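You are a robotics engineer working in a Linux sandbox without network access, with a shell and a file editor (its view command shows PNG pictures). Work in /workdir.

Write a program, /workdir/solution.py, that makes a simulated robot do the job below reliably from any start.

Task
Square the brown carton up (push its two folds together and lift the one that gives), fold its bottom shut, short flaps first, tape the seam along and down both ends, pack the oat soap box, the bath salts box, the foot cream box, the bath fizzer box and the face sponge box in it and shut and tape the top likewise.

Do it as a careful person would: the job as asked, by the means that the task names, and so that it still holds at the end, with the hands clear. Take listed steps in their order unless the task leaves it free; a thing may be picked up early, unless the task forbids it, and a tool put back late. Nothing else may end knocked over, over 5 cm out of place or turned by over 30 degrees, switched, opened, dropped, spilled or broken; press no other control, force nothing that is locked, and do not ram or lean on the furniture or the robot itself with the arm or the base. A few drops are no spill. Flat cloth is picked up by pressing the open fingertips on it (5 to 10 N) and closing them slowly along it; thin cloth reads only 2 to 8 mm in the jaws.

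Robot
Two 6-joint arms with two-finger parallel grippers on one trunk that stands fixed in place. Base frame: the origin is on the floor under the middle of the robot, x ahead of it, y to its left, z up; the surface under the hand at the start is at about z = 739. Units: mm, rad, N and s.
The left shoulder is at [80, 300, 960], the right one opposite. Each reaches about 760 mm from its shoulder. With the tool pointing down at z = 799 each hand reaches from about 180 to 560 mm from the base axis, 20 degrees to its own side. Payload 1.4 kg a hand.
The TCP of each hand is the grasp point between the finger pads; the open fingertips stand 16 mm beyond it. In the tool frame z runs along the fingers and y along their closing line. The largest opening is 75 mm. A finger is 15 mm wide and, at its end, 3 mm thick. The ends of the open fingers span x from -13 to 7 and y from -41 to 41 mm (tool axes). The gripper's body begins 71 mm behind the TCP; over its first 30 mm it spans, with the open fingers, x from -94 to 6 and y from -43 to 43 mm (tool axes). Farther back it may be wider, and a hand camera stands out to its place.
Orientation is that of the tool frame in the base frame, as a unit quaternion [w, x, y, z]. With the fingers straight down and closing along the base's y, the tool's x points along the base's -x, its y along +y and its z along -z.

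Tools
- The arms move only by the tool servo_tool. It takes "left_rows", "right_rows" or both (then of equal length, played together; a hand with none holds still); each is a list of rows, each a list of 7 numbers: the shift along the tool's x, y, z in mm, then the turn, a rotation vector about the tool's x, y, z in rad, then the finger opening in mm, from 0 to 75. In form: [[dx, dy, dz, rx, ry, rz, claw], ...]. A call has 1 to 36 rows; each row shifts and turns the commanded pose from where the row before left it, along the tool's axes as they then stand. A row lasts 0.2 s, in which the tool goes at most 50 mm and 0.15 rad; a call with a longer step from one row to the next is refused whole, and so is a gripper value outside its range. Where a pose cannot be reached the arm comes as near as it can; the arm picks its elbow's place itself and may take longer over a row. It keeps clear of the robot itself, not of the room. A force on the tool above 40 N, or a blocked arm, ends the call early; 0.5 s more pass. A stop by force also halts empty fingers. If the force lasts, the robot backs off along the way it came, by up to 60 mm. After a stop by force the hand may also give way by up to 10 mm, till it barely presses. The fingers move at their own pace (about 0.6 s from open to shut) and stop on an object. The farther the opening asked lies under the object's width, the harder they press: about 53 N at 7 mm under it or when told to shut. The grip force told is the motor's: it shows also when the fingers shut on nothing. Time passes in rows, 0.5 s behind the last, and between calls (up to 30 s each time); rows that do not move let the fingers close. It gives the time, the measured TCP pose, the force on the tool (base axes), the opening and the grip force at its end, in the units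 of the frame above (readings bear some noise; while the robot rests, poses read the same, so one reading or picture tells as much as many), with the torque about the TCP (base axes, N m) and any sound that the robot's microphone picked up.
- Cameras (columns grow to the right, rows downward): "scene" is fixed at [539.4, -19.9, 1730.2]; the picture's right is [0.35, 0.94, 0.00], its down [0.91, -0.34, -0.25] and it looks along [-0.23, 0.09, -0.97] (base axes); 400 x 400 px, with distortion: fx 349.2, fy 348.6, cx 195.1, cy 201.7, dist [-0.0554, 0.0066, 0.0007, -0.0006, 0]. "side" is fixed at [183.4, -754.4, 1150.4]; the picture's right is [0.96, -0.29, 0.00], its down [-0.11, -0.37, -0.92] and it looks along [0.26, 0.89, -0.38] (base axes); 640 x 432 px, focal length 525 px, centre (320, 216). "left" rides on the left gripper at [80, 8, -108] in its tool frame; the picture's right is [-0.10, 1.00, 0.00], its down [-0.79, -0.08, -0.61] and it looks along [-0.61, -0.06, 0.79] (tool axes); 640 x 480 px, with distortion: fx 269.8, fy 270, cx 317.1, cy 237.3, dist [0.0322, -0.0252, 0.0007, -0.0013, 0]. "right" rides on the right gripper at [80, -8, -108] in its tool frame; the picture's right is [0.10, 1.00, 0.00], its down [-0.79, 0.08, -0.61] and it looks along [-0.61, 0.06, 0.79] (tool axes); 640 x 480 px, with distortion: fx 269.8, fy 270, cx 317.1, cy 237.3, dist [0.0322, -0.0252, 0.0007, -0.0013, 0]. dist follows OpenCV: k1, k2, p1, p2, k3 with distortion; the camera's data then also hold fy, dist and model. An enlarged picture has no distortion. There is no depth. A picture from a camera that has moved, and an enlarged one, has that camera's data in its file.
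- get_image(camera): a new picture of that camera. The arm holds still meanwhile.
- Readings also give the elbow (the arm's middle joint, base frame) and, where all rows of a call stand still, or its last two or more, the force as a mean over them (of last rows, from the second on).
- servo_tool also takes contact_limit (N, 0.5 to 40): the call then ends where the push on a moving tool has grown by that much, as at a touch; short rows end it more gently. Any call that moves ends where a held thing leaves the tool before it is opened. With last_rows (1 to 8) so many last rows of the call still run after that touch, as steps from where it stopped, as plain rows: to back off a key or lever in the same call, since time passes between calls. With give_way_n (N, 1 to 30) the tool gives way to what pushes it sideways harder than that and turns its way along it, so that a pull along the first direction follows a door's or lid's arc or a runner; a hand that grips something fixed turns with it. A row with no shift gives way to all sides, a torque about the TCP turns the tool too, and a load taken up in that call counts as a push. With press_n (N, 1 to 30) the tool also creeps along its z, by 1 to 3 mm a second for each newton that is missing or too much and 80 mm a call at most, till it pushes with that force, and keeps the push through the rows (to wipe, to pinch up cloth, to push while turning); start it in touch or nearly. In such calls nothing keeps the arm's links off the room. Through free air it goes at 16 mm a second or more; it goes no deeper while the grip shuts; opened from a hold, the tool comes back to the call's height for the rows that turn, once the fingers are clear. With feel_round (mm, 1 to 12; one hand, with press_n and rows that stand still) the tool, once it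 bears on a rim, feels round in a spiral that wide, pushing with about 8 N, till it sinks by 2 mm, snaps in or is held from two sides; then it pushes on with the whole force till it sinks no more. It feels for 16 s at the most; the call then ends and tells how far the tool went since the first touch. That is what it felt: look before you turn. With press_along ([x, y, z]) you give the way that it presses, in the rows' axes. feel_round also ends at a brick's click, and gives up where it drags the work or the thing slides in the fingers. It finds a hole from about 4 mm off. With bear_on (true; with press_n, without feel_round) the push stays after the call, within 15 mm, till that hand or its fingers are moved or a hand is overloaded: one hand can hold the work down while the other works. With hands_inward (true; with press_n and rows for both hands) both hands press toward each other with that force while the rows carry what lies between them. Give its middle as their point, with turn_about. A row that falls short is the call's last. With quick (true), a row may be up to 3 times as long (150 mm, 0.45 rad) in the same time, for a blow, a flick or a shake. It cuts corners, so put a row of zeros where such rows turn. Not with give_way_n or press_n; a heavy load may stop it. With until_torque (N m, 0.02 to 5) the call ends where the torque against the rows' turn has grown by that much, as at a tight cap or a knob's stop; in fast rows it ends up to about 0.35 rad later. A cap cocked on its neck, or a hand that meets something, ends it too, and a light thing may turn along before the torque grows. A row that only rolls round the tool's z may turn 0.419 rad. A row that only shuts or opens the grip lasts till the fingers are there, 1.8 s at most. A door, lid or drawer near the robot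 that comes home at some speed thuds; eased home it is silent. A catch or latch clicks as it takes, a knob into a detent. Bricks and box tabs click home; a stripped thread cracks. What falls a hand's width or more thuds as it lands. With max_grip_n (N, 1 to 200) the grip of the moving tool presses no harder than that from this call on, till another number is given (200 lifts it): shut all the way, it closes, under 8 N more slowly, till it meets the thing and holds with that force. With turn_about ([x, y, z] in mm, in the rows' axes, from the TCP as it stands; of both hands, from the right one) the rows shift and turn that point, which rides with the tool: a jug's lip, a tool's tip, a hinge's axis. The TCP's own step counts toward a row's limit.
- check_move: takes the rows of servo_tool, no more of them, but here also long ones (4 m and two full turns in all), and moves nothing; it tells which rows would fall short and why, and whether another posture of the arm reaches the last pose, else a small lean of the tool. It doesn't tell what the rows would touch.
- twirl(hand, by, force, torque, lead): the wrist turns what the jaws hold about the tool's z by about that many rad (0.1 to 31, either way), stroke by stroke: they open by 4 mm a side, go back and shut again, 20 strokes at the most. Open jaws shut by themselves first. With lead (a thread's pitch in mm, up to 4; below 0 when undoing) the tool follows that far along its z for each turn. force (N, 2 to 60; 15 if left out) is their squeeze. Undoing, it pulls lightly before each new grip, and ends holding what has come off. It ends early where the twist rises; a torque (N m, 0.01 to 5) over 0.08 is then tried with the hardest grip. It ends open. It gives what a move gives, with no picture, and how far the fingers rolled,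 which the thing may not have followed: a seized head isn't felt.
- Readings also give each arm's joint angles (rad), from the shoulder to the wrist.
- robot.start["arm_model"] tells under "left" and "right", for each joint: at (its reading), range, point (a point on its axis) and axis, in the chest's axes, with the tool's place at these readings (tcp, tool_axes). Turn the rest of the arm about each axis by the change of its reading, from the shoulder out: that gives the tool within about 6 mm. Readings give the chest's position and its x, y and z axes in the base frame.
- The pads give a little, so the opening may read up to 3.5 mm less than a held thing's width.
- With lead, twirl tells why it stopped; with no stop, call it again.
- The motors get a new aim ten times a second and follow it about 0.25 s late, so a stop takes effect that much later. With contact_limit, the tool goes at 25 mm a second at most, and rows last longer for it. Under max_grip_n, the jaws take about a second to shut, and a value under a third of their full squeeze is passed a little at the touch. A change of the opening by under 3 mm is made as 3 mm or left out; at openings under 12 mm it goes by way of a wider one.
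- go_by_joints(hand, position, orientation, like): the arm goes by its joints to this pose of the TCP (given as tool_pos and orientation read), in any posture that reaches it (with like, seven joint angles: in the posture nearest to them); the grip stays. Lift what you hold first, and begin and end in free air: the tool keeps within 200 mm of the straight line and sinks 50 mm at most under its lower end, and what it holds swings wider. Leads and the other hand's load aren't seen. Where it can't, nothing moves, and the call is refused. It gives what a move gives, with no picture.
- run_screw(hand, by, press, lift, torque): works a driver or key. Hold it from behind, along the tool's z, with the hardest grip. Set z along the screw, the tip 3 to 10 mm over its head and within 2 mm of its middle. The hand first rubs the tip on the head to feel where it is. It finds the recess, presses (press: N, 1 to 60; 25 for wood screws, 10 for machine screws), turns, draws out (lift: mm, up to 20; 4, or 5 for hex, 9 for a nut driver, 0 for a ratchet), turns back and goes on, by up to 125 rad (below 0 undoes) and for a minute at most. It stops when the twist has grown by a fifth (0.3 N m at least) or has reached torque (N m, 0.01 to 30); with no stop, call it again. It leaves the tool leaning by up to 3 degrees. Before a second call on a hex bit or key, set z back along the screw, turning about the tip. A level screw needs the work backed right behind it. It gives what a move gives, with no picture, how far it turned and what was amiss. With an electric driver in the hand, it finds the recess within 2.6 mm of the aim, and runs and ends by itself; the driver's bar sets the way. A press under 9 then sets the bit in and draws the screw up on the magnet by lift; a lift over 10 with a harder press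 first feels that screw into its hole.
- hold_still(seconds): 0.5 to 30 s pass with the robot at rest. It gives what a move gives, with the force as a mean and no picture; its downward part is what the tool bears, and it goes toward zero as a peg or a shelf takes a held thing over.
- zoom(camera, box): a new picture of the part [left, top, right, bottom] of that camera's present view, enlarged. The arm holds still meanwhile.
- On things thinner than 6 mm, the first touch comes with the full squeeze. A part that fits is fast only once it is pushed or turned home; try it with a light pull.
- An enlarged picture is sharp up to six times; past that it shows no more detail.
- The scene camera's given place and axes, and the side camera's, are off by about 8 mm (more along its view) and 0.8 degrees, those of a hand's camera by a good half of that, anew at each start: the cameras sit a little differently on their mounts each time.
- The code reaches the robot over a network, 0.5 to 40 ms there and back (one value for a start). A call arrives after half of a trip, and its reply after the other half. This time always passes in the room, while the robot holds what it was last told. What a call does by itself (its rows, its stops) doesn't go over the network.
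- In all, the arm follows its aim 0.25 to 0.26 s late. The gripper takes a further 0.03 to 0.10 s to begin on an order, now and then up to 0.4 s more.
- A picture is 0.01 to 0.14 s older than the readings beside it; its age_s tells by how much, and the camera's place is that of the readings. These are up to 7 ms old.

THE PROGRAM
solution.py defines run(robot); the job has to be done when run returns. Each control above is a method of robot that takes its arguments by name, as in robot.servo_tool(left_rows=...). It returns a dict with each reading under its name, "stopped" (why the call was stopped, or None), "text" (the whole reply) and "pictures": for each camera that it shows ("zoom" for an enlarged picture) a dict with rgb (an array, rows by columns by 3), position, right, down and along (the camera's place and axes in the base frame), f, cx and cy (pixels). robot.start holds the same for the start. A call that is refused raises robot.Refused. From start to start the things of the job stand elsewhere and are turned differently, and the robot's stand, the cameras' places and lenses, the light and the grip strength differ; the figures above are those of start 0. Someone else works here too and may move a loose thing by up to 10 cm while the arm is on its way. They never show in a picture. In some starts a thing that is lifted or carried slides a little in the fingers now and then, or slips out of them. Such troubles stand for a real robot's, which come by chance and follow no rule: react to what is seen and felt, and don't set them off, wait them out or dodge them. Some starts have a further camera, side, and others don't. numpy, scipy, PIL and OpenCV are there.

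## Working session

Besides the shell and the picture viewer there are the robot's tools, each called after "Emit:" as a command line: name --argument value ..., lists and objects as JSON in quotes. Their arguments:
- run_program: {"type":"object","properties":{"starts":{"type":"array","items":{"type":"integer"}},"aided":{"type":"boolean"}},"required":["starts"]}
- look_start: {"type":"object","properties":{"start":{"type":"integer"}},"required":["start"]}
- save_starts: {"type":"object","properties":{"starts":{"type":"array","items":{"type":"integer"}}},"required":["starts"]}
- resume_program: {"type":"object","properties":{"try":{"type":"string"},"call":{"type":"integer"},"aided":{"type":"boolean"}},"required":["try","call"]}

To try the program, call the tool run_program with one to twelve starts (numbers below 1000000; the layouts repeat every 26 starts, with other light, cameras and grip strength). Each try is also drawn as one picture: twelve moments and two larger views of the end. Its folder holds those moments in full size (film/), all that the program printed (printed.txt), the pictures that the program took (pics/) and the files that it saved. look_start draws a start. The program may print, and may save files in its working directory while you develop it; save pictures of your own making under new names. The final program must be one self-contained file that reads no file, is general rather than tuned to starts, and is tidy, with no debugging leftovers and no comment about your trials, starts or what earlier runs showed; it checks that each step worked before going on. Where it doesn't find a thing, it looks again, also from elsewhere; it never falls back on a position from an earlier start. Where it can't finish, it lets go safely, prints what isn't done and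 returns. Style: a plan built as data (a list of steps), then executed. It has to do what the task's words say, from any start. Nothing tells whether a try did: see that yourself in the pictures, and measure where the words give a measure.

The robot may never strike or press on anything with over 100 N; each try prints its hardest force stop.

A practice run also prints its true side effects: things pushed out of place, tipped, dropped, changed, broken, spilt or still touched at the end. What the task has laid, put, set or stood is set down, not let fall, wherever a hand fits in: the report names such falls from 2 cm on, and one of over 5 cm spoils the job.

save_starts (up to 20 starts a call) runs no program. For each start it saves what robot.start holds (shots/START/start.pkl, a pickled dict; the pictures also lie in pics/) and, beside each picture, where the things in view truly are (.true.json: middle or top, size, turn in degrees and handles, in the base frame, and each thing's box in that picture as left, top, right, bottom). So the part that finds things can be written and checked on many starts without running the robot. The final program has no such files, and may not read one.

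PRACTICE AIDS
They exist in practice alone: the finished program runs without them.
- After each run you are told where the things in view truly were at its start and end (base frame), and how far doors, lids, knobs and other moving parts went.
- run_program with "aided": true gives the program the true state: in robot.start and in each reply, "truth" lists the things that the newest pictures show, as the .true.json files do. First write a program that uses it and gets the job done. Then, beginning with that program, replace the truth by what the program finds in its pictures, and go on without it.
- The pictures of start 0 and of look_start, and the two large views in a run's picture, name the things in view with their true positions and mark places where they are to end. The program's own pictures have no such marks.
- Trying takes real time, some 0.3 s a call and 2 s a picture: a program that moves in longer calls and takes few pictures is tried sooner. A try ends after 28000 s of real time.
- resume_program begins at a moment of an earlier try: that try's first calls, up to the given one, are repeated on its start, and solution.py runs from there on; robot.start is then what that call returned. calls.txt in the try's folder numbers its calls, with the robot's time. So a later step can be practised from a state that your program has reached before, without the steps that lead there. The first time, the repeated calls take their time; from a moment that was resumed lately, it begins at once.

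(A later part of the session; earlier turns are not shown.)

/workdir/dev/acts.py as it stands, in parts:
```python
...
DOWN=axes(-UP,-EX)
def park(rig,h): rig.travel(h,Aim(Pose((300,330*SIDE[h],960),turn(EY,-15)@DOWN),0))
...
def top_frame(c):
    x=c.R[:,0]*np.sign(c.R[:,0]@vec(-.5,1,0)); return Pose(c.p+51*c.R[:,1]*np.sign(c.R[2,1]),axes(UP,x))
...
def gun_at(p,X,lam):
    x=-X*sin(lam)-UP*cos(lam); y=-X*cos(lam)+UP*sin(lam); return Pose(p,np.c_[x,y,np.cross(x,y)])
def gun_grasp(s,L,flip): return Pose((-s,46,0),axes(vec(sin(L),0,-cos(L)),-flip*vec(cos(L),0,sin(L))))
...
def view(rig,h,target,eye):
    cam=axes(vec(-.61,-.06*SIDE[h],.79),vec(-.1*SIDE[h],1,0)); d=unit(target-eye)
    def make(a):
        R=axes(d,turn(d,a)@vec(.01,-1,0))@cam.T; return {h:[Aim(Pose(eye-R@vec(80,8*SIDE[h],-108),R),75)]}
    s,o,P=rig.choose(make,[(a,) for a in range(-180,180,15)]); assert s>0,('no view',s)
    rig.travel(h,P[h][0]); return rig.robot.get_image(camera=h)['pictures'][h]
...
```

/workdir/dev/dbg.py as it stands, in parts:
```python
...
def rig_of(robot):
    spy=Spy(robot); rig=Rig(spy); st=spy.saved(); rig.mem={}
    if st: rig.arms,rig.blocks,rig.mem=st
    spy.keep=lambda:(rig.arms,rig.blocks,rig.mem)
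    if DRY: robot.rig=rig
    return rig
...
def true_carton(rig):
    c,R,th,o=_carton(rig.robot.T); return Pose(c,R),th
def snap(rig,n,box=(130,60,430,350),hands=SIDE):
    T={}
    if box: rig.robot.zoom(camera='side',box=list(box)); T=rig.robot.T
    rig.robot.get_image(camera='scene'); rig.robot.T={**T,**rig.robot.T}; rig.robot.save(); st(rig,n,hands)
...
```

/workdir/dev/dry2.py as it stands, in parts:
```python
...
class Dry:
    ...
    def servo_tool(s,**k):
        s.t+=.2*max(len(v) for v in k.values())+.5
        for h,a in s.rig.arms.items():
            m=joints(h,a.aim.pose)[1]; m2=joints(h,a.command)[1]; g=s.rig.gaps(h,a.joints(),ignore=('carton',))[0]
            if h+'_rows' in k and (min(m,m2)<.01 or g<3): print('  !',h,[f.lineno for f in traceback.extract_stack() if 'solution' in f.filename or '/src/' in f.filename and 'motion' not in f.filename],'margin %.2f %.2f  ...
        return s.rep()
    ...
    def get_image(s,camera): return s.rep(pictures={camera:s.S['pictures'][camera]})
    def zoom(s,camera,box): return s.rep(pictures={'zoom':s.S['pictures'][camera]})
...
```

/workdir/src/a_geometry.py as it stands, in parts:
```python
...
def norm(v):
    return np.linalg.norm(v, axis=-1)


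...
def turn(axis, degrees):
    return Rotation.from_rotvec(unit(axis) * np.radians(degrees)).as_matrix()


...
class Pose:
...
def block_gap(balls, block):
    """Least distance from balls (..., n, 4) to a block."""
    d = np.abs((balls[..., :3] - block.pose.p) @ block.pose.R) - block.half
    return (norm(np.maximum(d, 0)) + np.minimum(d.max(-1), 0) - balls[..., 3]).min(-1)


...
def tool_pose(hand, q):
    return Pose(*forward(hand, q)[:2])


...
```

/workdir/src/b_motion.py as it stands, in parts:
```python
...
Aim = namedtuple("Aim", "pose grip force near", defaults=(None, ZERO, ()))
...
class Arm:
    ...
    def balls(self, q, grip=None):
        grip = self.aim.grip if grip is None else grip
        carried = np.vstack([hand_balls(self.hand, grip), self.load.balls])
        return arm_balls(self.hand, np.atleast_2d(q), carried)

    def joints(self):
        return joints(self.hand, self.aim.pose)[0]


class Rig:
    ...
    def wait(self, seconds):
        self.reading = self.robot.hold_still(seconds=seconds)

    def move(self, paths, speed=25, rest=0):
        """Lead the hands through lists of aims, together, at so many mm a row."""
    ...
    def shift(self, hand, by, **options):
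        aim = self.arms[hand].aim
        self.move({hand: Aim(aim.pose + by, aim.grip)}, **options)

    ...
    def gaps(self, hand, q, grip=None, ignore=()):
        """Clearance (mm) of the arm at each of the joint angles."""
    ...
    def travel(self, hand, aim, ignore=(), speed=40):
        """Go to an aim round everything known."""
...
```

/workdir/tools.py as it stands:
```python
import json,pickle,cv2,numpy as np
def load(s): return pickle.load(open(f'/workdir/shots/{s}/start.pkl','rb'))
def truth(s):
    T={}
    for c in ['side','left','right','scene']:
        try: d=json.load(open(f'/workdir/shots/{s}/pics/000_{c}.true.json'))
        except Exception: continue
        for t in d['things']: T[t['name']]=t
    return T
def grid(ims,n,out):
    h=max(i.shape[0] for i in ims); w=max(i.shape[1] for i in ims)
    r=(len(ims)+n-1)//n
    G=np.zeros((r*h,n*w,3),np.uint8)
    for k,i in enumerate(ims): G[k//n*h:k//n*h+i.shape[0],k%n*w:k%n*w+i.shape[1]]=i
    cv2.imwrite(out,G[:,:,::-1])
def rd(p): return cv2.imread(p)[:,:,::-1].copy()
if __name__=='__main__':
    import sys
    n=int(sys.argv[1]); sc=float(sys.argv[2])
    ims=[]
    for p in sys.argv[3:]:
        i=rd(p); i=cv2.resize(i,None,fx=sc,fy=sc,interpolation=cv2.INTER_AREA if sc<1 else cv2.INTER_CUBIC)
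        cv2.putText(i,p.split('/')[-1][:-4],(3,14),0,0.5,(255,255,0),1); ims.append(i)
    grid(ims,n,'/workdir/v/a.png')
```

View /workdir/v/a.png

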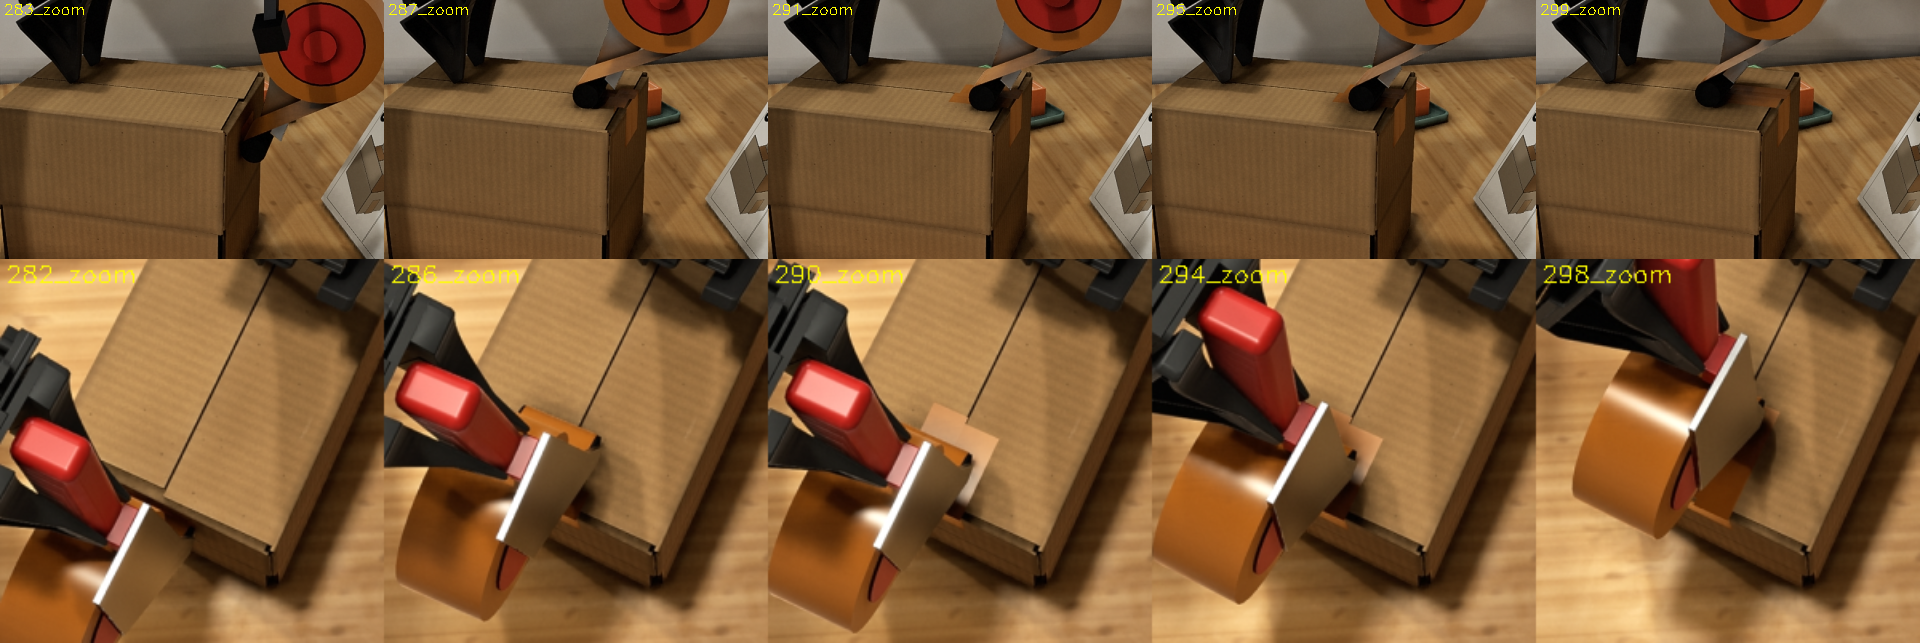

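```bash
cd /workdir
cat >> dev/dbg.py <<'E'
def zs(rig,p,half=50,start=4):
    import tools
    u,v=_proj(tools.load(start)['pictures']['scene'],p); rig.robot.zoom(camera='scene',box=[int(u-half),int(v-half),int(u+half),int(v+half)])
E
cat > solution.py <<'E'
import sys; sys.path.insert(0,'/workdir/dev')
from acts import *
def run(robot):
    rig=rig_of(robot); snap(rig,'s',None); c,th=true_carton(rig); top=top_frame(c); h='right'; B=(200,110,420,280)
    g=gun_grasp(195,22,-1); X=top.R[:,0]
    def go(x,z,lam,F,n,box=None): rig.move({h:Aim(gun_at(top@(x,0,z),X,lam)@g,0,-UP*F)},8,rest=2); snap(rig,n,box,[h])
    go(-20,3,5,1,'light')
    for z in (12,20,30,45,65,90): go(-20,z,5,0,'up%d'%z,B if z in (20,45,90) else None)
    go(-20,3,5,5,'down'); go(0,3,5,5,'fw',B)
    rig.shift('left',UP*70,speed=8); snap(rig,'left off',B); park(rig,'left')
    go(40,3,15,5,'40'); go(80,3,30,5,'80',B)
    for lam in (0,-15,-30): go(85,3,lam,4,'lam%d'%lam)
    go(85,40,0,0,'off',B)
E
tail -1 runs/049_start4/calls.txt; python3 dev/dry2.py 4 49 252
```

```text
252 519.2 s get_image
dry ok: cpu 0.2 robot 39 s
```

Emit:
resume_program --try "049_start4" --call 252 --aided true

```text
start 4: the program ran to its end; ended at 559 s after 41 calls; force stops 0; side effects: parcel gun is still touched; picture: runs/050_start4/film.png
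truly, at the start (base frame, mm): brown carton middle [420.0, -104.0, 738.0], turned -93.0 degrees; oat soap box middle [530.0, 124.0, 759.0], turned 3.0 degrees; brown carton inside top [375.0, -101.0, 815.0], turned -93.0 degrees; bath salts box middle [524.0, 213.0, 762.0], turned 8.0 degrees; foot cream box middle [625.0, 177.0, 759.0], turned -83.0 degrees; bath fizzer box middle [709.0, 139.0, 763.0], turned -89.0 degrees; face sponge box middle [699.0, 228.0, 758.0], turned -80.0 degrees; brown carton left bottom flap middle [337.0, -64.0, 745.0], turned to 0.0 degrees (shut 90.0, open 0.0); brown carton front bottom flap middle [331.0, -99.0, 738.0], turned to 0.0 degrees (shut 90.0, open 0.0); brown carton left wall middle [422.0, -69.0, 745.0], turned to 2.0 degrees (shut 90.0, open 0.0); brown carton back bottom flap middle [322.0, -248.0, 747.0], turned to 0.0 degrees (shut 90.0, open 0.0); brown carton back wall middle [411.0, -254.0, 747.0], turned to 178.0 degrees (shut 90.0, open 0.0); brown carton right bottom flap middle [324.0, -283.0, 741.0], turned to -0.0 degrees (shut 90.0, open 0.0); brown carton left top flap middle [507.0, -74.0, 745.0], turned to 0.0 degrees (shut 90.0, open 0.0); brown carton front top flap middle [508.0, -109.0, 738.0], turned to 0.0 degrees (shut 90.0, open 0.0); brown carton right wall middle [409.0, -289.0, 741.0], turned to 2.0 degrees (shut 90.0, open 0.0)
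truly, at the end (base frame, mm): brown carton middle [378.0, -173.0, 863.0], turned -39.0 degrees; oat soap box middle [530.0, 124.0, 759.0], turned 3.0 degrees; brown carton inside top [425.0, -113.0, 908.0], turned -39.0 degrees; bath salts box middle [524.0, 213.0, 762.0], turned 8.0 degrees; foot cream box middle [625.0, 177.0, 759.0], turned -83.0 degrees; bath fizzer box middle [709.0, 139.0, 763.0], turned -89.0 degrees; face sponge box middle [699.0, 228.0, 758.0], turned -80.0 degrees; red tape gun middle [410.0, -106.0, 1106.0], turned 70.0 degrees; brown carton front bottom flap middle [401.0, -143.0, 913.0], turned to 90.3 degrees (shut 90.0, open 0.0); brown carton back bottom flap middle [453.0, -85.0, 913.0], turned to 90.3 degrees (shut 90.0, open 0.0); brown carton left bottom flap middle [369.0, -69.0, 910.0], turned to 90.2 degrees (shut 90.0, open 0.0); brown carton right bottom flap middle [486.0, -159.0, 910.0], turned to 90.1 degrees (shut 90.0, open 0.0); brown carton left wall middle [340.0, -44.0, 863.0], turned to 88.2 degrees (shut 90.0, open 0.0); brown carton back wall middle [477.0, -55.0, 863.0], turned to 91.8 degrees (shut 90.0, open 0.0); brown carton right wall middle [515.0, -184.0, 863.0], turned to 88.2 degrees (shut 90.0, open 0.0); brown carton left top flap middle [340.0, -44.0, 778.0], turned to 0.0 degrees (shut 90.0, open 0.0)
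truly, parts that move: brown carton left bottom flap turns from 90 (shut) to 0 (open) degrees: 0 at the start, 0 to 90.3 on the way, 90.2 at the end; brown carton front bottom flap turns from 90 (shut) to 0 (open) degrees: 0 at the start, 0 to 90.3 on the way, 90.3 at the end; brown carton left wall turns from 90 (shut) to 0 (open) degrees: 2 at the start, 2 to 88.2 on the way, 88.2 at the end; brown carton back bottom flap turns from 90 (shut) to 0 (open) degrees: 0 at the start, 0 to 90.3 on the way, 90.3 at the end; brown carton back wall turns from 90 (shut) to 0 (open) degrees: 178 at the start, 91.8 to 178 on the way, 91.8 at the end; brown carton right bottom flap turns from 90 (shut) to 0 (open) degrees: -0 at the start, -0 to 90.3 on the way, 90.1 at the end; brown carton left top flap turns from 90 (shut) to 0 (open) degrees: 0 at the start, 0 to 0 on the way, 0 at the end; brown carton front top flap turns from 90 (shut) to 0 (open) degrees: 0 at the start, 0 to 1.7 on the way, 1.7 at the end
s L e[ 4 14  2] F[ 0  0 19] w50 R e[  5 -14 -12] F[ 0 -1  3] w22 c[ 429 -118  863] u-40 w-89 th88 kb90 fb90 lb90 rb90
light R e[8 2 3] F[ 2  0 -3] w22 c[ 429 -118  863] u-40 w-89 th88 kb90 fb90 lb90 rb90
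up12 R e[7 3 5] F[ 0  0 -5] w22 c[ 429 -118  863] u-40 w-89 th88 kb90 fb90 lb90 rb90
up20 R e[5 3 4] F[-1  0 -5] w22 c[ 429 -118  863] u-40 w-89 th88 kb90 fb90 lb90 rb90
up30 R e[5 3 7] F[-1  0 -5] w22 c[ 429 -118  863] u-40 w-89 th88 kb90 fb90 lb90 rb90
up45 R e[5 3 7] F[-1  0 -6] w22 c[ 429 -118  863] u-40 w-89 th88 kb90 fb90 lb90 rb90
up65 R e[6 4 7] F[-2  0 -5] w22 c[ 429 -118  863] u-40 w-89 th88 kb90 fb90 lb90 rb90
  >> heard: snap
up90 R e[4 3 6] F[-2  0 -6] w22 c[ 429 -118  863] u-40 w-89 th88 kb90 fb90 lb90 rb90
  >> heard: rip
down R e[-1  1  1] F[1 0 2] w22 c[ 430 -118  863] u-40 w-89 th88 kb90 fb90 lb90 rb90
fw R e[ 9 -6  1] F[ 2 -1  2] w22 c[ 430 -118  863] u-40 w-89 th88 kb90 fb90 lb90 rb90
left off L e[ 1  0 -1] F[-1  3 -1] w50 R e[ 8 -4  1] F[ 1 -1  1] w22 c[ 428 -114  863] u-38 w-89 th88 kb90 fb90 lb90 rb90
  >> heard: rip, rip
40 R e[ 3 -2  1] F[1 0 1] w22 c[ 428 -114  863] u-38 w-89 th88 kb90 fb90 lb90 rb90
  >> heard: rip, rip
80 R e[ 0 -3 -1] F[0 0 1] w22 c[ 428 -114  863] u-38 w-89 th88 kb90 fb90 lb90 rb90
lam0 R e[7 0 3] F[-1  0 -1] w22 c[ 428 -114  863] u-38 w-89 th88 kb90 fb90 lb90 rb90
lam-15 R e[7 1 5] F[-1  0 -1] w22 c[ 428 -114  863] u-38 w-89 th88 kb90 fb90 lb90 rb90 ft2
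lam-30 R e[6 2 7] F[-2  0  0] w22 c[ 427 -114  863] u-38 w-89 th88 kb90 fb90 lb90 rb90
off R e[5 4 5] F[ 0  0 -5] w22 c[ 428 -114  863] u-38 w-89 th88 kb90 fb90 lb90 rb90
```

```bash
cd /workdir && python3 tools.py 4 0.72 $(ls runs/050_start4/pics/*zoom.png | tail -7)
```

```text
(no output)
```

View /workdir/v/a.png

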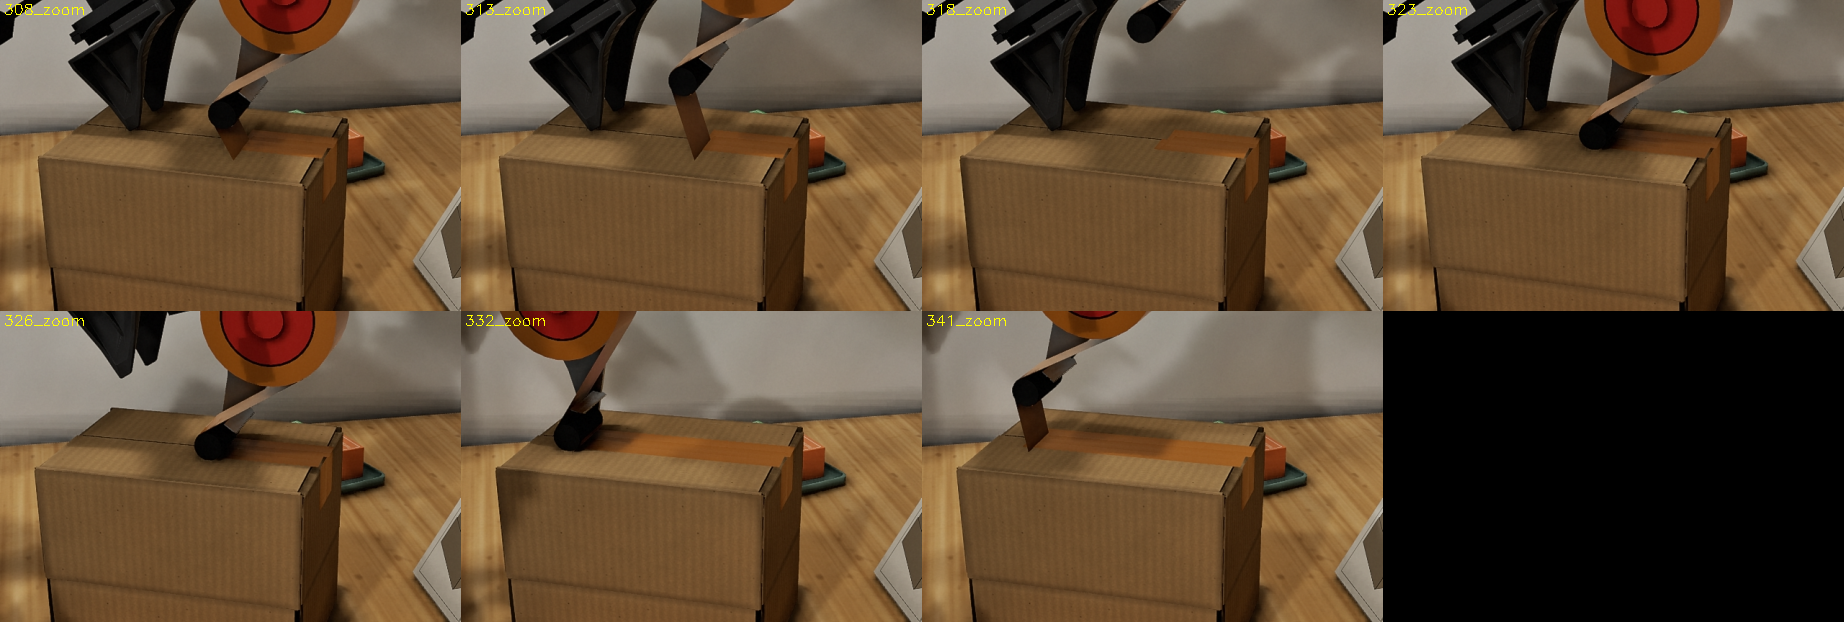

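```bash
cd /workdir
cat > solution.py <<'E'
import sys; sys.path.insert(0,'/workdir/dev')
from acts import *
def run(robot):
    rig=rig_of(robot); snap(rig,'s',None); c,th=true_carton(rig); top=top_frame(c); h='right'
    g=gun_grasp(195,22,-1); X=top.R[:,0]
    view(rig,'left',top@(114,0,-25),top@(210,200,30))
    def go(x,z,lam,F,n,pic=False):
        rig.move({h:Aim(gun_at(top@(x,-8,z),X,lam)@g,0,-UP*F)},8,rest=2)
        if pic: rig.robot.zoom(camera='left',box=[220,150,420,330])
        snap(rig,n,None,[h])
    go(85,3,30,3,'down'); go(105,3,62,3,'edge',1); go(145,-5,62,0,'out',1); go(145,-62,62,0,'low',1)
    for x in (137,130,123,116,109): go(x,-62,62,0,x,1)
    go(150,-62,62,0,'away',1); go(190,-55,62,0,'away'); go(215,-40,62,0,'away',1)
    go(150,90,30,0,'up',1)
E
tail -1 runs/050_start4/calls.txt; python3 dev/dry2.py 4 50 293
```

```text
293 559.0 s get_image
  ! right [11, 8] margin 0.94 0.95 gap -18
  ! right [11, 8] margin 0.60 0.59 gap -32
  ! right [11, 8] margin 0.50 0.46 gap -39
  ! right [11, 8] margin 0.50 0.46 gap -39
  ! right [12, 8] margin 0.52 0.48 gap -33
  ! right [12, 8] margin 0.53 0.50 gap -27
  ! right [12, 8] margin 0.55 0.52 gap -22
  ! right [12, 8] margin 0.57 0.54 gap -16
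  ! right [12, 8] margin 0.59 0.55 gap -15
  ! right [13, 8] margin 0.49 0.45 gap -43
  ! right [13, 8] margin 0.41 0.37 gap -62
  ! right [13, 8] margin 0.37 0.32 gap -78
  ! right [14, 8] margin 0.80 0.77 gap -24
dry ok: cpu 0.4 robot 36 s
```

```bash
cd /workdir && python3 - <<'E'
s=open('dev/dry2.py').read()
s=s.replace("'margin %.2f %.2f gap %d'%(m,m2,g))","'margin %.2f %.2f gap %d'%(m,m2,g),[k for k,b in [*enumerate(ROBOT_BLOCKS),*s.rig.blocks.items()] if k!='carton' and block_gap(a.balls(a.joints()),b)[0]<3])")
open('dev/dry2.py','w').write(s)
E
python3 dev/dry2.py 4 50 293 | sed -n '1p;4p;9p;13p'
```

```text
  ! right [11, 8] margin 0.94 0.95 gap -18 []
  ! right [11, 8] margin 0.50 0.46 gap -39 [1]
  ! right [12, 8] margin 0.59 0.55 gap -15 [1]
  ! right [14, 8] margin 0.80 0.77 gap -24 []
```

```bash
cd /workdir && sed -i 's/,62,/,35,/g; s/top@(210,200,30)/top@(230,-200,10)/; s/go(190,-55,35,0,.away.); go(215,-40,35,0,.away.,1)/go(165,-20,20,0,"away",1)/; s/go(150,90,30/go(130,90,15/' solution.py; python3 dev/dry2.py 4 50 293
```

```text
dry ok: cpu 0.2 robot 29 s
```

Emit:
resume_program --try "050_start4" --call 293 --aided true

```text
start 4: the program ran to its end; ended at 588 s after 38 calls; force stops 0; side effects: parcel gun is still touched; picture: runs/051_start4/film.png
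truly, at the start (base frame, mm): brown carton middle [420.0, -104.0, 738.0], turned -93.0 degrees; oat soap box middle [530.0, 124.0, 759.0], turned 3.0 degrees; brown carton inside top [375.0, -101.0, 815.0], turned -93.0 degrees; bath salts box middle [524.0, 213.0, 762.0], turned 8.0 degrees; foot cream box middle [625.0, 177.0, 759.0], turned -83.0 degrees; bath fizzer box middle [709.0, 139.0, 763.0], turned -89.0 degrees; face sponge box middle [699.0, 228.0, 758.0], turned -80.0 degrees; brown carton left bottom flap middle [337.0, -64.0, 745.0], turned to 0.0 degrees (shut 90.0, open 0.0); brown carton front bottom flap middle [331.0, -99.0, 738.0], turned to 0.0 degrees (shut 90.0, open 0.0); brown carton left wall middle [422.0, -69.0, 745.0], turned to 2.0 degrees (shut 90.0, open 0.0); brown carton back bottom flap middle [322.0, -248.0, 747.0], turned to 0.0 degrees (shut 90.0, open 0.0); brown carton back wall middle [411.0, -254.0, 747.0], turned to 178.0 degrees (shut 90.0, open 0.0); brown carton right bottom flap middle [324.0, -283.0, 741.0], turned to -0.0 degrees (shut 90.0, open 0.0); brown carton left top flap middle [507.0, -74.0, 745.0], turned to 0.0 degrees (shut 90.0, open 0.0); brown carton front top flap middle [508.0, -109.0, 738.0], turned to 0.0 degrees (shut 90.0, open 0.0); brown carton right wall middle [409.0, -289.0, 741.0], turned to 2.0 degrees (shut 90.0, open 0.0)
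truly, at the end (base frame, mm): brown carton middle [394.0, -183.0, 863.0], turned -38.0 degrees; oat soap box middle [530.0, 124.0, 759.0], turned 3.0 degrees; brown carton inside top [441.0, -123.0, 908.0], turned -38.0 degrees; bath salts box middle [524.0, 213.0, 762.0], turned 8.0 degrees; foot cream box middle [625.0, 177.0, 759.0], turned -83.0 degrees; bath fizzer box middle [709.0, 139.0, 763.0], turned -89.0 degrees; face sponge box middle [699.0, 228.0, 758.0], turned -80.0 degrees; red tape gun middle [340.0, -40.0, 1170.0], turned -29.0 degrees; brown carton left wall middle [355.0, -55.0, 863.0], turned to 88.2 degrees (shut 90.0, open 0.0); brown carton left bottom flap middle [385.0, -80.0, 910.0], turned to 90.0 degrees (shut 90.0, open 0.0); brown carton left top flap middle [355.0, -55.0, 778.0], turned to 0.0 degrees (shut 90.0, open 0.0); brown carton back wall middle [492.0, -66.0, 863.0], turned to 91.8 degrees (shut 90.0, open 0.0); brown carton back bottom flap middle [469.0, -96.0, 913.0], turned to 90.3 degrees (shut 90.0, open 0.0); brown carton front bottom flap middle [417.0, -153.0, 913.0], turned to 90.3 degrees (shut 90.0, open 0.0); brown carton back top flap middle [492.0, -66.0, 774.0], turned to 0.4 degrees (shut 90.0, open 0.0); brown carton right bottom flap middle [502.0, -169.0, 910.0], turned to 90.0 degrees (shut 90.0, open 0.0)
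truly, parts that move: brown carton left bottom flap turns from 90 (shut) to 0 (open) degrees: 0 at the start, 0 to 90.3 on the way, 90 at the end; brown carton front bottom flap turns from 90 (shut) to 0 (open) degrees: 0 at the start, 0 to 90.3 on the way, 90.3 at the end; brown carton left wall turns from 90 (shut) to 0 (open) degrees: 2 at the start, 2 to 88.2 on the way, 88.2 at the end; brown carton back bottom flap turns from 90 (shut) to 0 (open) degrees: 0 at the start, 0 to 90.3 on the way, 90.3 at the end; brown carton back wall turns from 90 (shut) to 0 (open) degrees: 178 at the start, 91.8 to 178 on the way, 91.8 at the end; brown carton right bottom flap turns from 90 (shut) to 0 (open) degrees: -0 at the start, -0 to 90.3 on the way, 90 at the end; brown carton left top flap turns from 90 (shut) to 0 (open) degrees: 0 at the start, 0 to 0 on the way, 0 at the end; brown carton front top flap turns from 90 (shut) to 0 (open) degrees: 0 at the start, 0 to 1.7 on the way, 1.7 at the end
s L e[ 2  0 -1] F[ 0 -1 -1] w0 R e[5 4 5] F[-1 -1 -4] w22 c[ 428 -114  863] u-38 w-89 th88 kb90 fb90 lb90 rb90
down R e[1 1 1] F[ 0  1 -1] w22 c[ 428 -114  863] u-37 w-89 th88 kb90 fb90 lb90 rb90
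edge R e[-2 -1  0] F[ 0  0 -2] w22 c[ 428 -114  863] u-37 w-89 th88 kb90 fb90 lb90 rb90
out R e[2 1 5] F[ 0 -1 -4] w22 c[ 428 -114  863] u-37 w-89 th88 kb90 fb90 lb90 rb90
low R e[3 5 8] F[ 0  0 -3] w22 c[ 428 -114  863] u-37 w-89 th88 kb90 fb90 lb90 rb90
137 R e[2 6 5] F[ 0  1 -3] w22 c[ 428 -114  863] u-37 w-89 th88 kb90 fb90 lb90 rb90
130 R e[2 7 6] F[ 0  1 -4] w22 c[ 428 -115  863] u-38 w-89 th88 kb90 fb90 lb90 rb90
123 R e[ 1 10  6] F[ 0  1 -3] w22 c[ 432 -117  863] u-38 w-89 th88 kb90 fb90 lb90 rb90
116 R e[3 9 6] F[ 0  1 -4] w22 c[ 438 -122  863] u-38 w-89 th88 kb90 fb90 lb90 rb90
109 R e[ 3 11  7] F[ 0  2 -4] w22 c[ 443 -125  863] u-38 w-89 th88 kb90 fb90 lb90 rb90
  >> heard: snap
away R e[3 5 6] F[ 0 -1 -4] w22 c[ 443 -125  863] u-38 w-89 th88 kb90 fb90 lb90 rb90
away R e[4 7 6] F[ 0  1 -5] w22 c[ 443 -125  863] u-38 w-89 th88 kb90 fb90 lb90 rb90
up R e[3 6 9] F[-1 -1 -5] w22 c[ 443 -125  863] u-38 w-89 th88 kb90 fb90 lb90 rb90
```

```bash
cd /workdir && python3 tools.py 6 0.5 $(ls runs/051_start4/pics/*zoom.png | tail -11)
```

```text
(no output)
```

View /workdir/v/a.png

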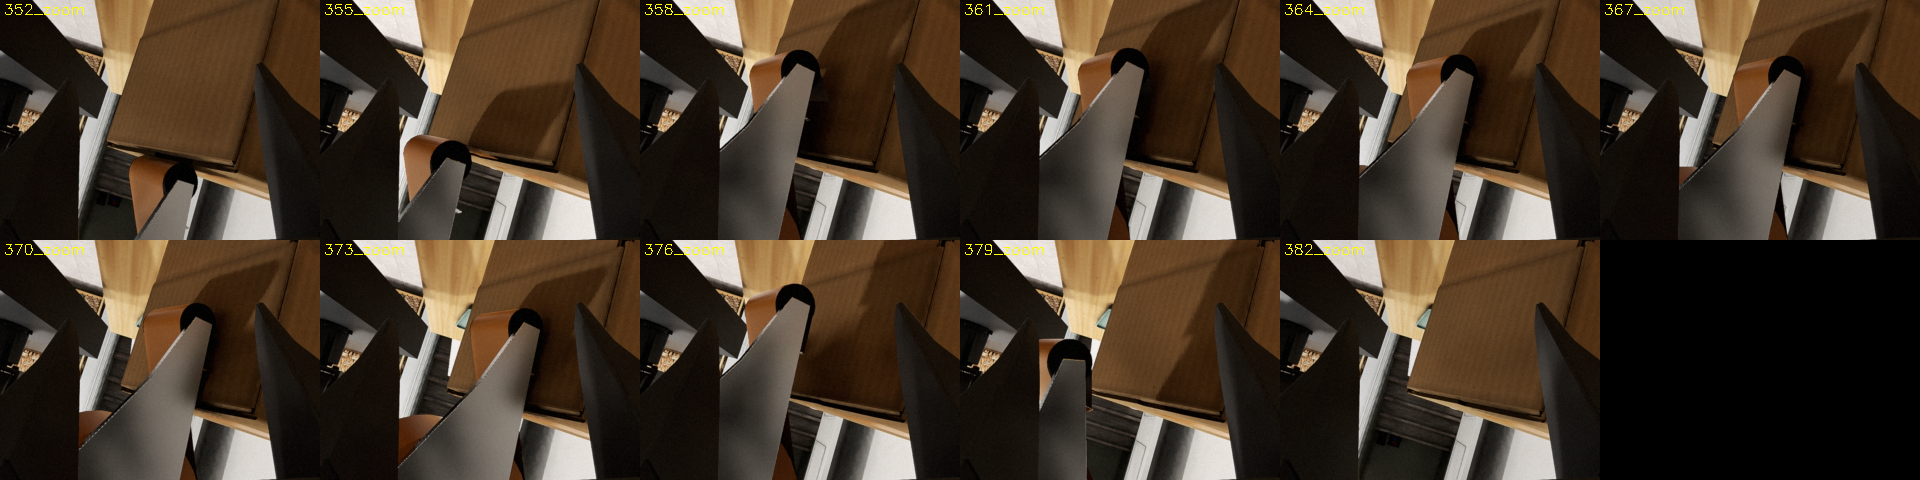

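```bash
cd /workdir
cat > solution.py <<'E'
import sys; sys.path.insert(0,'/workdir/dev')
from acts import *
def run(robot):
    rig=rig_of(robot); D=[]; rng=np.random.default_rng(1)
    rig.blocks['table']=Block(Pose((900,0,750)),vec(750,1200,50)); rig.blocks['board']=Block(Pose((800,0,850)),vec(150,600,140))
    def out(h): rig.travel(h,Aim(Pose((180,600*SIDE[h],1020),turn(UP,65*SIDE[h])@turn(EY,-25)@DOWN),75))
    def keep(r,k): D.append(dict(kind=k,pic=list(r['pictures'].values())[0],truth=r.get('truth'),reading={a:b for a,b in rig.reading.items() if a not in('pictures','truth')}))
    for h in SIDE: out(h)
    keep(rig.robot.get_image(camera='scene'),'scene')
    for x in (0,200):
        for y in (0,200): keep(rig.robot.zoom(camera='scene',box=[x,y,x+200,y+200]),'zoom')
    for h in SIDE:
        n=0
        while n<16:
            q=rng.uniform(JOINT_LOW+.1,JOINT_HIGH-.1); P=tool_pose(h,q); eye=P@(80,0,-108); d=P.R@vec(-.61,0,.79)
            if d[2]>-.6 or not 930<eye[2]<1150: continue
            hit=eye+d*(738-eye[2])/d[2]
            if not(400<hit[0]<600 and -150<hit[1]*SIDE[h]<300) or joints(h,P)[1]<.1 or norm(joints(h,P)[0]-q)>.01 or rig.gaps(h,q)[0]<30: continue
            rig.travel(h,Aim(P,75)); rig.wait(.5); keep(rig.robot.get_image(camera=h),h); n+=1
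        out(h)
    pickle.dump(D,open('views.pkl','wb'))
E
python3 dev/dry2.py 4
```

```text
dry ok: cpu 3.3 robot 174 s
```

Emit:
run_program --starts '[4,1,10]' --aided true

```text
start 4: the program crashed; ended at 3 s after 1 calls; force stops 0; side effects: none; picture: runs/052_start4/film.png
truly, at the start (base frame, mm): brown carton middle [420.0, -104.0, 738.0], turned -93.0 degrees; oat soap box middle [530.0, 124.0, 759.0], turned 3.0 degrees; brown carton inside top [375.0, -101.0, 815.0], turned -93.0 degrees; bath salts box middle [524.0, 213.0, 762.0], turned 8.0 degrees; foot cream box middle [625.0, 177.0, 759.0], turned -83.0 degrees; bath fizzer box middle [709.0, 139.0, 763.0], turned -89.0 degrees; face sponge box middle [699.0, 228.0, 758.0], turned -80.0 degrees; brown carton left bottom flap middle [337.0, -64.0, 745.0], turned to 0.0 degrees (shut 90.0, open 0.0); brown carton front bottom flap middle [331.0, -99.0, 738.0], turned to 0.0 degrees (shut 90.0, open 0.0); brown carton left wall middle [422.0, -69.0, 745.0], turned to 2.0 degrees (shut 90.0, open 0.0); brown carton back bottom flap middle [322.0, -248.0, 747.0], turned to 0.0 degrees (shut 90.0, open 0.0); brown carton back wall middle [411.0, -254.0, 747.0], turned to 178.0 degrees (shut 90.0, open 0.0); brown carton right bottom flap middle [324.0, -283.0, 741.0], turned to -0.0 degrees (shut 90.0, open 0.0); brown carton left top flap middle [507.0, -74.0, 745.0], turned to 0.0 degrees (shut 90.0, open 0.0); brown carton front top flap middle [508.0, -109.0, 738.0], turned to 0.0 degrees (shut 90.0, open 0.0); brown carton right wall middle [409.0, -289.0, 741.0], turned to 2.0 degrees (shut 90.0, open 0.0)
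truly, at the end (base frame, mm): brown carton middle [420.0, -104.0, 738.0], turned -93.0 degrees; oat soap box middle [530.0, 124.0, 759.0], turned 3.0 degrees; brown carton inside top [375.0, -101.0, 815.0], turned -93.0 degrees; bath salts box middle [524.0, 213.0, 762.0], turned 8.0 degrees; foot cream box middle [625.0, 177.0, 759.0], turned -83.0 degrees; bath fizzer box middle [709.0, 139.0, 763.0], turned -89.0 degrees; face sponge box middle [699.0, 228.0, 758.0], turned -80.0 degrees; brown carton left bottom flap middle [337.0, -64.0, 745.0], turned to 0.0 degrees (shut 90.0, open 0.0); brown carton front bottom flap middle [331.0, -99.0, 738.0], turned to 0.0 degrees (shut 90.0, open 0.0); brown carton left wall middle [422.0, -69.0, 745.0], turned to 2.0 degrees (shut 90.0, open 0.0); brown carton back bottom flap middle [322.0, -248.0, 747.0], turned to 0.0 degrees (shut 90.0, open 0.0); brown carton back wall middle [411.0, -254.0, 747.0], turned to 178.0 degrees (shut 90.0, open 0.0); brown carton right bottom flap middle [324.0, -283.0, 741.0], turned to -0.0 degrees (shut 90.0, open 0.0); brown carton left top flap middle [507.0, -74.0, 745.0], turned to 0.0 degrees (shut 90.0, open 0.0); brown carton front top flap middle [508.0, -109.0, 738.0], turned to 0.0 degrees (shut 90.0, open 0.0); brown carton right wall middle [409.0, -289.0, 741.0], turned to 2.0 degrees (shut 90.0, open 0.0)
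truly, parts that move: brown carton left bottom flap turns from 90 (shut) to 0 (open) degrees: 0 at the start, 0 to 0 on the way, 0 at the end; brown carton front bottom flap turns from 90 (shut) to 0 (open) degrees: 0 at the start, 0 to 0 on the way, 0 at the end; brown carton left wall turns from 90 (shut) to 0 (open) degrees: 2 at the start, 2 to 2 on the way, 2 at the end; brown carton back bottom flap turns from 90 (shut) to 0 (open) degrees: 0 at the start, 0 to 0 on the way, 0 at the end; brown carton back wall turns from 90 (shut) to 0 (open) degrees: 178 at the start, 178 to 178 on the way, 178 at the end; brown carton right bottom flap turns from 90 (shut) to 0 (open) degrees: -0 at the start, -0 to -0 on the way, -0 at the end; brown carton left top flap turns from 90 (shut) to 0 (open) degrees: 0 at the start, 0 to 0 on the way, 0 at the end; brown carton front top flap turns from 90 (shut) to 0 (open) degrees: 0 at the start, 0 to 0 on the way, 0 at the end
  >> the left forearm leant on something, up to 38 N
  >> hardest press of base, trunk or arm so far: 31 N
  >> stopped in row 12 (left hand): the arm was blocked (forearm on something outside); the commanded pose is now the measured one
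Traceback (most recent call last):
  File "solution.py", line 8, in run
    for h in SIDE: out(h)
                   ~~~^^^
  File "solution.py", line 6, in out
    def out(h): rig.travel(h,Aim(Pose((180,600*SIDE[h],1020),turn(UP,65*SIDE[h])@turn(EY,-25)@DOWN),75))
                ~~~~~~~~~~^^^^^^^^^^^^^^^^^^^^^^^^^^^^^^^^^^^^^^^^^^^^^^^^^^^^^^^^^^^^^^^^^^^^^^^^^^^^^^
  File "/workdir/src/b_motion.py", line 209, in travel
    self.move({hand: path}, speed)
    ~~~~~~~~~^^^^^^^^^^^^^^^^^^^^^
  File "/workdir/src/b_motion.py", line 84, in move
    self.play(steps + steps[-1:] * rest)
    ~~~~~~~~~^^^^^^^^^^^^^^^^^^^^^^^^^^^
  File "/workdir/src/b_motion.py", line 106, in play
    raise Failed("a move was stopped: %s" % self.reading["stopped"])
a_geometry.Failed: a move was stopped: stopped in row 12 (left hand): the arm was blocked (forearm on something outside); the commanded pose is now the measured one

start 1: the program crashed; ended at 2 s after 1 calls; force stops 0; side effects: none; picture: runs/052_start1/film.png
truly, at the start (base frame, mm): brown carton middle [496.0, -67.0, 732.0], turned -114.0 degrees; oat soap box middle [653.0, 165.0, 753.0], turned 71.0 degrees; brown carton inside top [456.0, -48.0, 808.0], turned -114.0 degrees; bath salts box middle [568.0, 193.0, 756.0], turned 76.0 degrees; foot cream box middle [640.0, 273.0, 753.0], turned -15.0 degrees; bath fizzer box middle [707.0, 336.0, 757.0], turned -21.0 degrees; face sponge box middle [621.0, 360.0, 752.0], turned -12.0 degrees; brown carton back bottom flap middle [354.0, -167.0, 741.0], turned to 0.0 degrees (shut 90.0, open 0.0); brown carton right bottom flap middle [343.0, -201.0, 734.0], turned to -0.0 degrees (shut 90.0, open 0.0); brown carton front bottom flap middle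 [415.0, -30.0, 732.0], turned to 0.0 degrees (shut 90.0, open 0.0); brown carton back wall middle [435.0, -203.0, 741.0], turned to 178.0 degrees (shut 90.0, open 0.0); brown carton left bottom flap middle [433.0, 0.0, 738.0], turned to 0.0 degrees (shut 90.0, open 0.0); brown carton right wall middle [421.0, -236.0, 734.0], turned to 2.0 degrees (shut 90.0, open 0.0); brown carton left wall middle [511.0, -35.0, 738.0], turned to 2.0 degrees (shut 90.0, open 0.0); brown carton back top flap middle [516.0, -240.0, 741.0], turned to 0.0 degrees (shut 90.0, open 0.0); brown carton right top flap middle [498.0, -270.0, 734.0], turned to -0.0 degrees (shut 90.0, open 0.0)
truly, at the end (base frame, mm): brown carton middle [496.0, -67.0, 732.0], turned -114.0 degrees; oat soap box middle [653.0, 165.0, 753.0], turned 71.0 degrees; brown carton inside top [456.0, -48.0, 808.0], turned -114.0 degrees; bath salts box middle [568.0, 193.0, 756.0], turned 76.0 degrees; foot cream box middle [640.0, 273.0, 753.0], turned -15.0 degrees; bath fizzer box middle [707.0, 336.0, 757.0], turned -21.0 degrees; face sponge box middle [621.0, 360.0, 752.0], turned -12.0 degrees; brown carton back bottom flap middle [354.0, -167.0, 741.0], turned to 0.0 degrees (shut 90.0, open 0.0); brown carton right bottom flap middle [343.0, -201.0, 734.0], turned to -0.0 degrees (shut 90.0, open 0.0); brown carton front bottom flap middle [415.0, -30.0, 732.0], turned to 0.0 degrees (shut 90.0, open 0.0); brown carton back wall middle [435.0, -203.0, 741.0], turned to 178.0 degrees (shut 90.0, open 0.0); brown carton left bottom flap middle [433.0, 0.0, 738.0], turned to 0.0 degrees (shut 90.0, open 0.0); brown carton right wall middle [421.0, -236.0, 734.0], turned to 2.0 degrees (shut 90.0, open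 0.0); brown carton left wall middle [511.0, -35.0, 738.0], turned to 2.0 degrees (shut 90.0, open 0.0); brown carton back top flap middle [516.0, -240.0, 741.0], turned to 0.0 degrees (shut 90.0, open 0.0); brown carton right top flap middle [498.0, -270.0, 734.0], turned to -0.0 degrees (shut 90.0, open 0.0)
truly, parts that move: brown carton back bottom flap turns from 90 (shut) to 0 (open) degrees: 0 at the start, 0 to 0 on the way, 0 at the end; brown carton right bottom flap turns from 90 (shut) to 0 (open) degrees: -0 at the start, -0 to -0 on the way, -0 at the end; brown carton front bottom flap turns from 90 (shut) to 0 (open) degrees: 0 at the start, 0 to 0 on the way, 0 at the end; brown carton back wall turns from 90 (shut) to 0 (open) degrees: 178 at the start, 178 to 178 on the way, 178 at the end; brown carton left bottom flap turns from 90 (shut) to 0 (open) degrees: 0 at the start, 0 to 0 on the way, 0 at the end; brown carton right wall turns from 90 (shut) to 0 (open) degrees: 2 at the start, 2 to 2 on the way, 2 at the end; brown carton left wall turns from 90 (shut) to 0 (open) degrees: 2 at the start, 2 to 2 on the way, 2 at the end; brown carton back top flap turns from 90 (shut) to 0 (open) degrees: 0 at the start, 0 to 0 on the way, 0 at the end
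  >> the left forearm leant on something, up to 31 N
  >> stopped in row 9 (left hand): the arm was blocked (forearm on something outside); the commanded pose is now the measured one
Traceback (most recent call last):
  File "solution.py", line 8, in run
    for h in SIDE: out(h)
                   ~~~^^^
  File "solution.py", line 6, in out
    def out(h): rig.travel(h,Aim(Pose((180,600*SIDE[h],1020),turn(UP,65*SIDE[h])@turn(EY,-25)@DOWN),75))
                ~~~~~~~~~~^^^^^^^^^^^^^^^^^^^^^^^^^^^^^^^^^^^^^^^^^^^^^^^^^^^^^^^^^^^^^^^^^^^^^^^^^^^^^^
  File "/workdir/src/b_motion.py", line 209, in travel
    self.move({hand: path}, speed)
    ~~~~~~~~~^^^^^^^^^^^^^^^^^^^^^
  File "/workdir/src/b_motion.py", line 84, in move
    self.play(steps + steps[-1:] * rest)
    ~~~~~~~~~^^^^^^^^^^^^^^^^^^^^^^^^^^^
  File "/workdir/src/b_motion.py", line 106, in play
    raise Failed("a move was stopped: %s" % self.reading["stopped"])
a_geometry.Failed: a move was stopped: stopped in row 9 (left hand): the arm was blocked (forearm on something outside); the commanded pose is now the measured one

start 10: the program ran to its end; ended at 200 s after 108 calls; force stops 0; side effects: none; picture: runs/052_start10/film.png
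truly, at the start (base frame, mm): brown carton middle [402.0, 141.0, 750.0], turned -28.0 degrees; oat soap box middle [367.0, 489.0, 771.0], turned 147.0 degrees; brown carton inside top [381.0, 102.0, 826.0], turned -28.0 degrees; bath salts box middle [319.0, 413.0, 774.0], turned 152.0 degrees; foot cream box middle [259.0, 502.0, 771.0], turned 61.0 degrees; bath fizzer box middle [215.0, 583.0, 775.0], turned 55.0 degrees; face sponge box middle [170.0, 505.0, 770.0], turned 64.0 degrees; brown carton left bottom flap middle [331.0, 82.0, 756.0], turned to 0.0 degrees (shut 90.0, open 0.0); brown carton front bottom flap middle [360.0, 63.0, 750.0], turned to 0.0 degrees (shut 90.0, open 0.0); gift tray middle [271.0, 495.0, 754.0], turned 59.0 degrees; brown carton left wall middle [371.0, 158.0, 756.0], turned to 2.0 degrees (shut 90.0, open 0.0); brown carton back bottom flap middle [493.0, -8.0, 759.0], turned to 0.0 degrees (shut 90.0, open 0.0); brown carton left top flap middle [410.0, 233.0, 756.0], turned to 0.0 degrees (shut 90.0, open 0.0); brown carton front top flap middle [443.0, 220.0, 750.0], turned to 0.0 degrees (shut 90.0, open 0.0); brown carton right bottom flap middle [525.0, -21.0, 752.0], turned to -0.0 degrees (shut 90.0, open 0.0); brown carton back wall middle [534.0, 71.0, 759.0], turned to 178.0 degrees (shut 90.0, open 0.0)
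truly, at the end (base frame, mm): brown carton middle [402.0, 141.0, 750.0], turned -28.0 degrees; oat soap box middle [367.0, 489.0, 771.0], turned 147.0 degrees; brown carton inside top [381.0, 102.0, 826.0], turned -28.0 degrees; bath salts box middle [319.0, 413.0, 774.0], turned 152.0 degrees; foot cream box middle [259.0, 502.0, 771.0], turned 61.0 degrees; bath fizzer box middle [215.0, 583.0, 775.0], turned 55.0 degrees; face sponge box middle [170.0, 505.0, 770.0], turned 64.0 degrees; gift tray middle [271.0, 495.0, 754.0], turned 59.0 degrees; brown carton left top flap middle [410.0, 233.0, 756.0], turned to 0.0 degrees (shut 90.0, open 0.0); brown carton left wall middle [371.0, 158.0, 756.0], turned to 2.0 degrees (shut 90.0, open 0.0); brown carton front top flap middle [443.0, 220.0, 750.0], turned to 0.0 degrees (shut 90.0, open 0.0); brown carton left bottom flap middle [331.0, 82.0, 756.0], turned to 0.0 degrees (shut 90.0, open 0.0); brown carton front bottom flap middle [360.0, 63.0, 750.0], turned to 0.0 degrees (shut 90.0, open 0.0)
truly, parts that move: brown carton left bottom flap turns from 90 (shut) to 0 (open) degrees: 0 at the start, 0 to 0 on the way, 0 at the end; brown carton front bottom flap turns from 90 (shut) to 0 (open) degrees: 0 at the start, 0 to 0 on the way, 0 at the end; brown carton left wall turns from 90 (shut) to 0 (open) degrees: 2 at the start, 2 to 2 on the way, 2 at the end; brown carton back bottom flap turns from 90 (shut) to 0 (open) degrees: 0 at the start, 0 to 0 on the way, 0 at the end; brown carton left top flap turns from 90 (shut) to 0 (open) degrees: 0 at the start, 0 to 0 on the way, 0 at the end; brown carton front top flap turns from 90 (shut) to 0 (open) degrees: 0 at the start, 0 to 0 on the way, 0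 at the end; brown carton right bottom flap turns from 90 (shut) to 0 (open) degrees: -0 at the start, -0 to -0 on the way, -0 at the end; brown carton back wall turns from 90 (shut) to 0 (open) degrees: 178 at the start, 178 to 178 on the way, 178 at the end
  >> left hand out of reach, approached as far as the arm can: row 18 (row 18: the arm would meet the robot's body; short by 4.0 mm and 0.122 rad)
  >> left hand out of reach, approached as far as the arm can: row 1 (row 1: the arm would meet the robot's body; short by 9.0 mm and 0.105 rad)
  >> left hand out of reach, approached as far as the arm can: row 8 (row 8: joint 3 at its end (1 is at the shoulder); short by 7.0 mm and 0.105 rad)
  >> left hand out of reach, approached as far as the arm can: row 2 (row 2: joint 3 at its end (1 is at the shoulder); short by 7.0 mm and 0.122 rad)
  >> left hand out of reach, approached as far as the arm can: row 8 (row 8: the arm would meet the robot's body; short by 4.0 mm and 0.017 rad)
```

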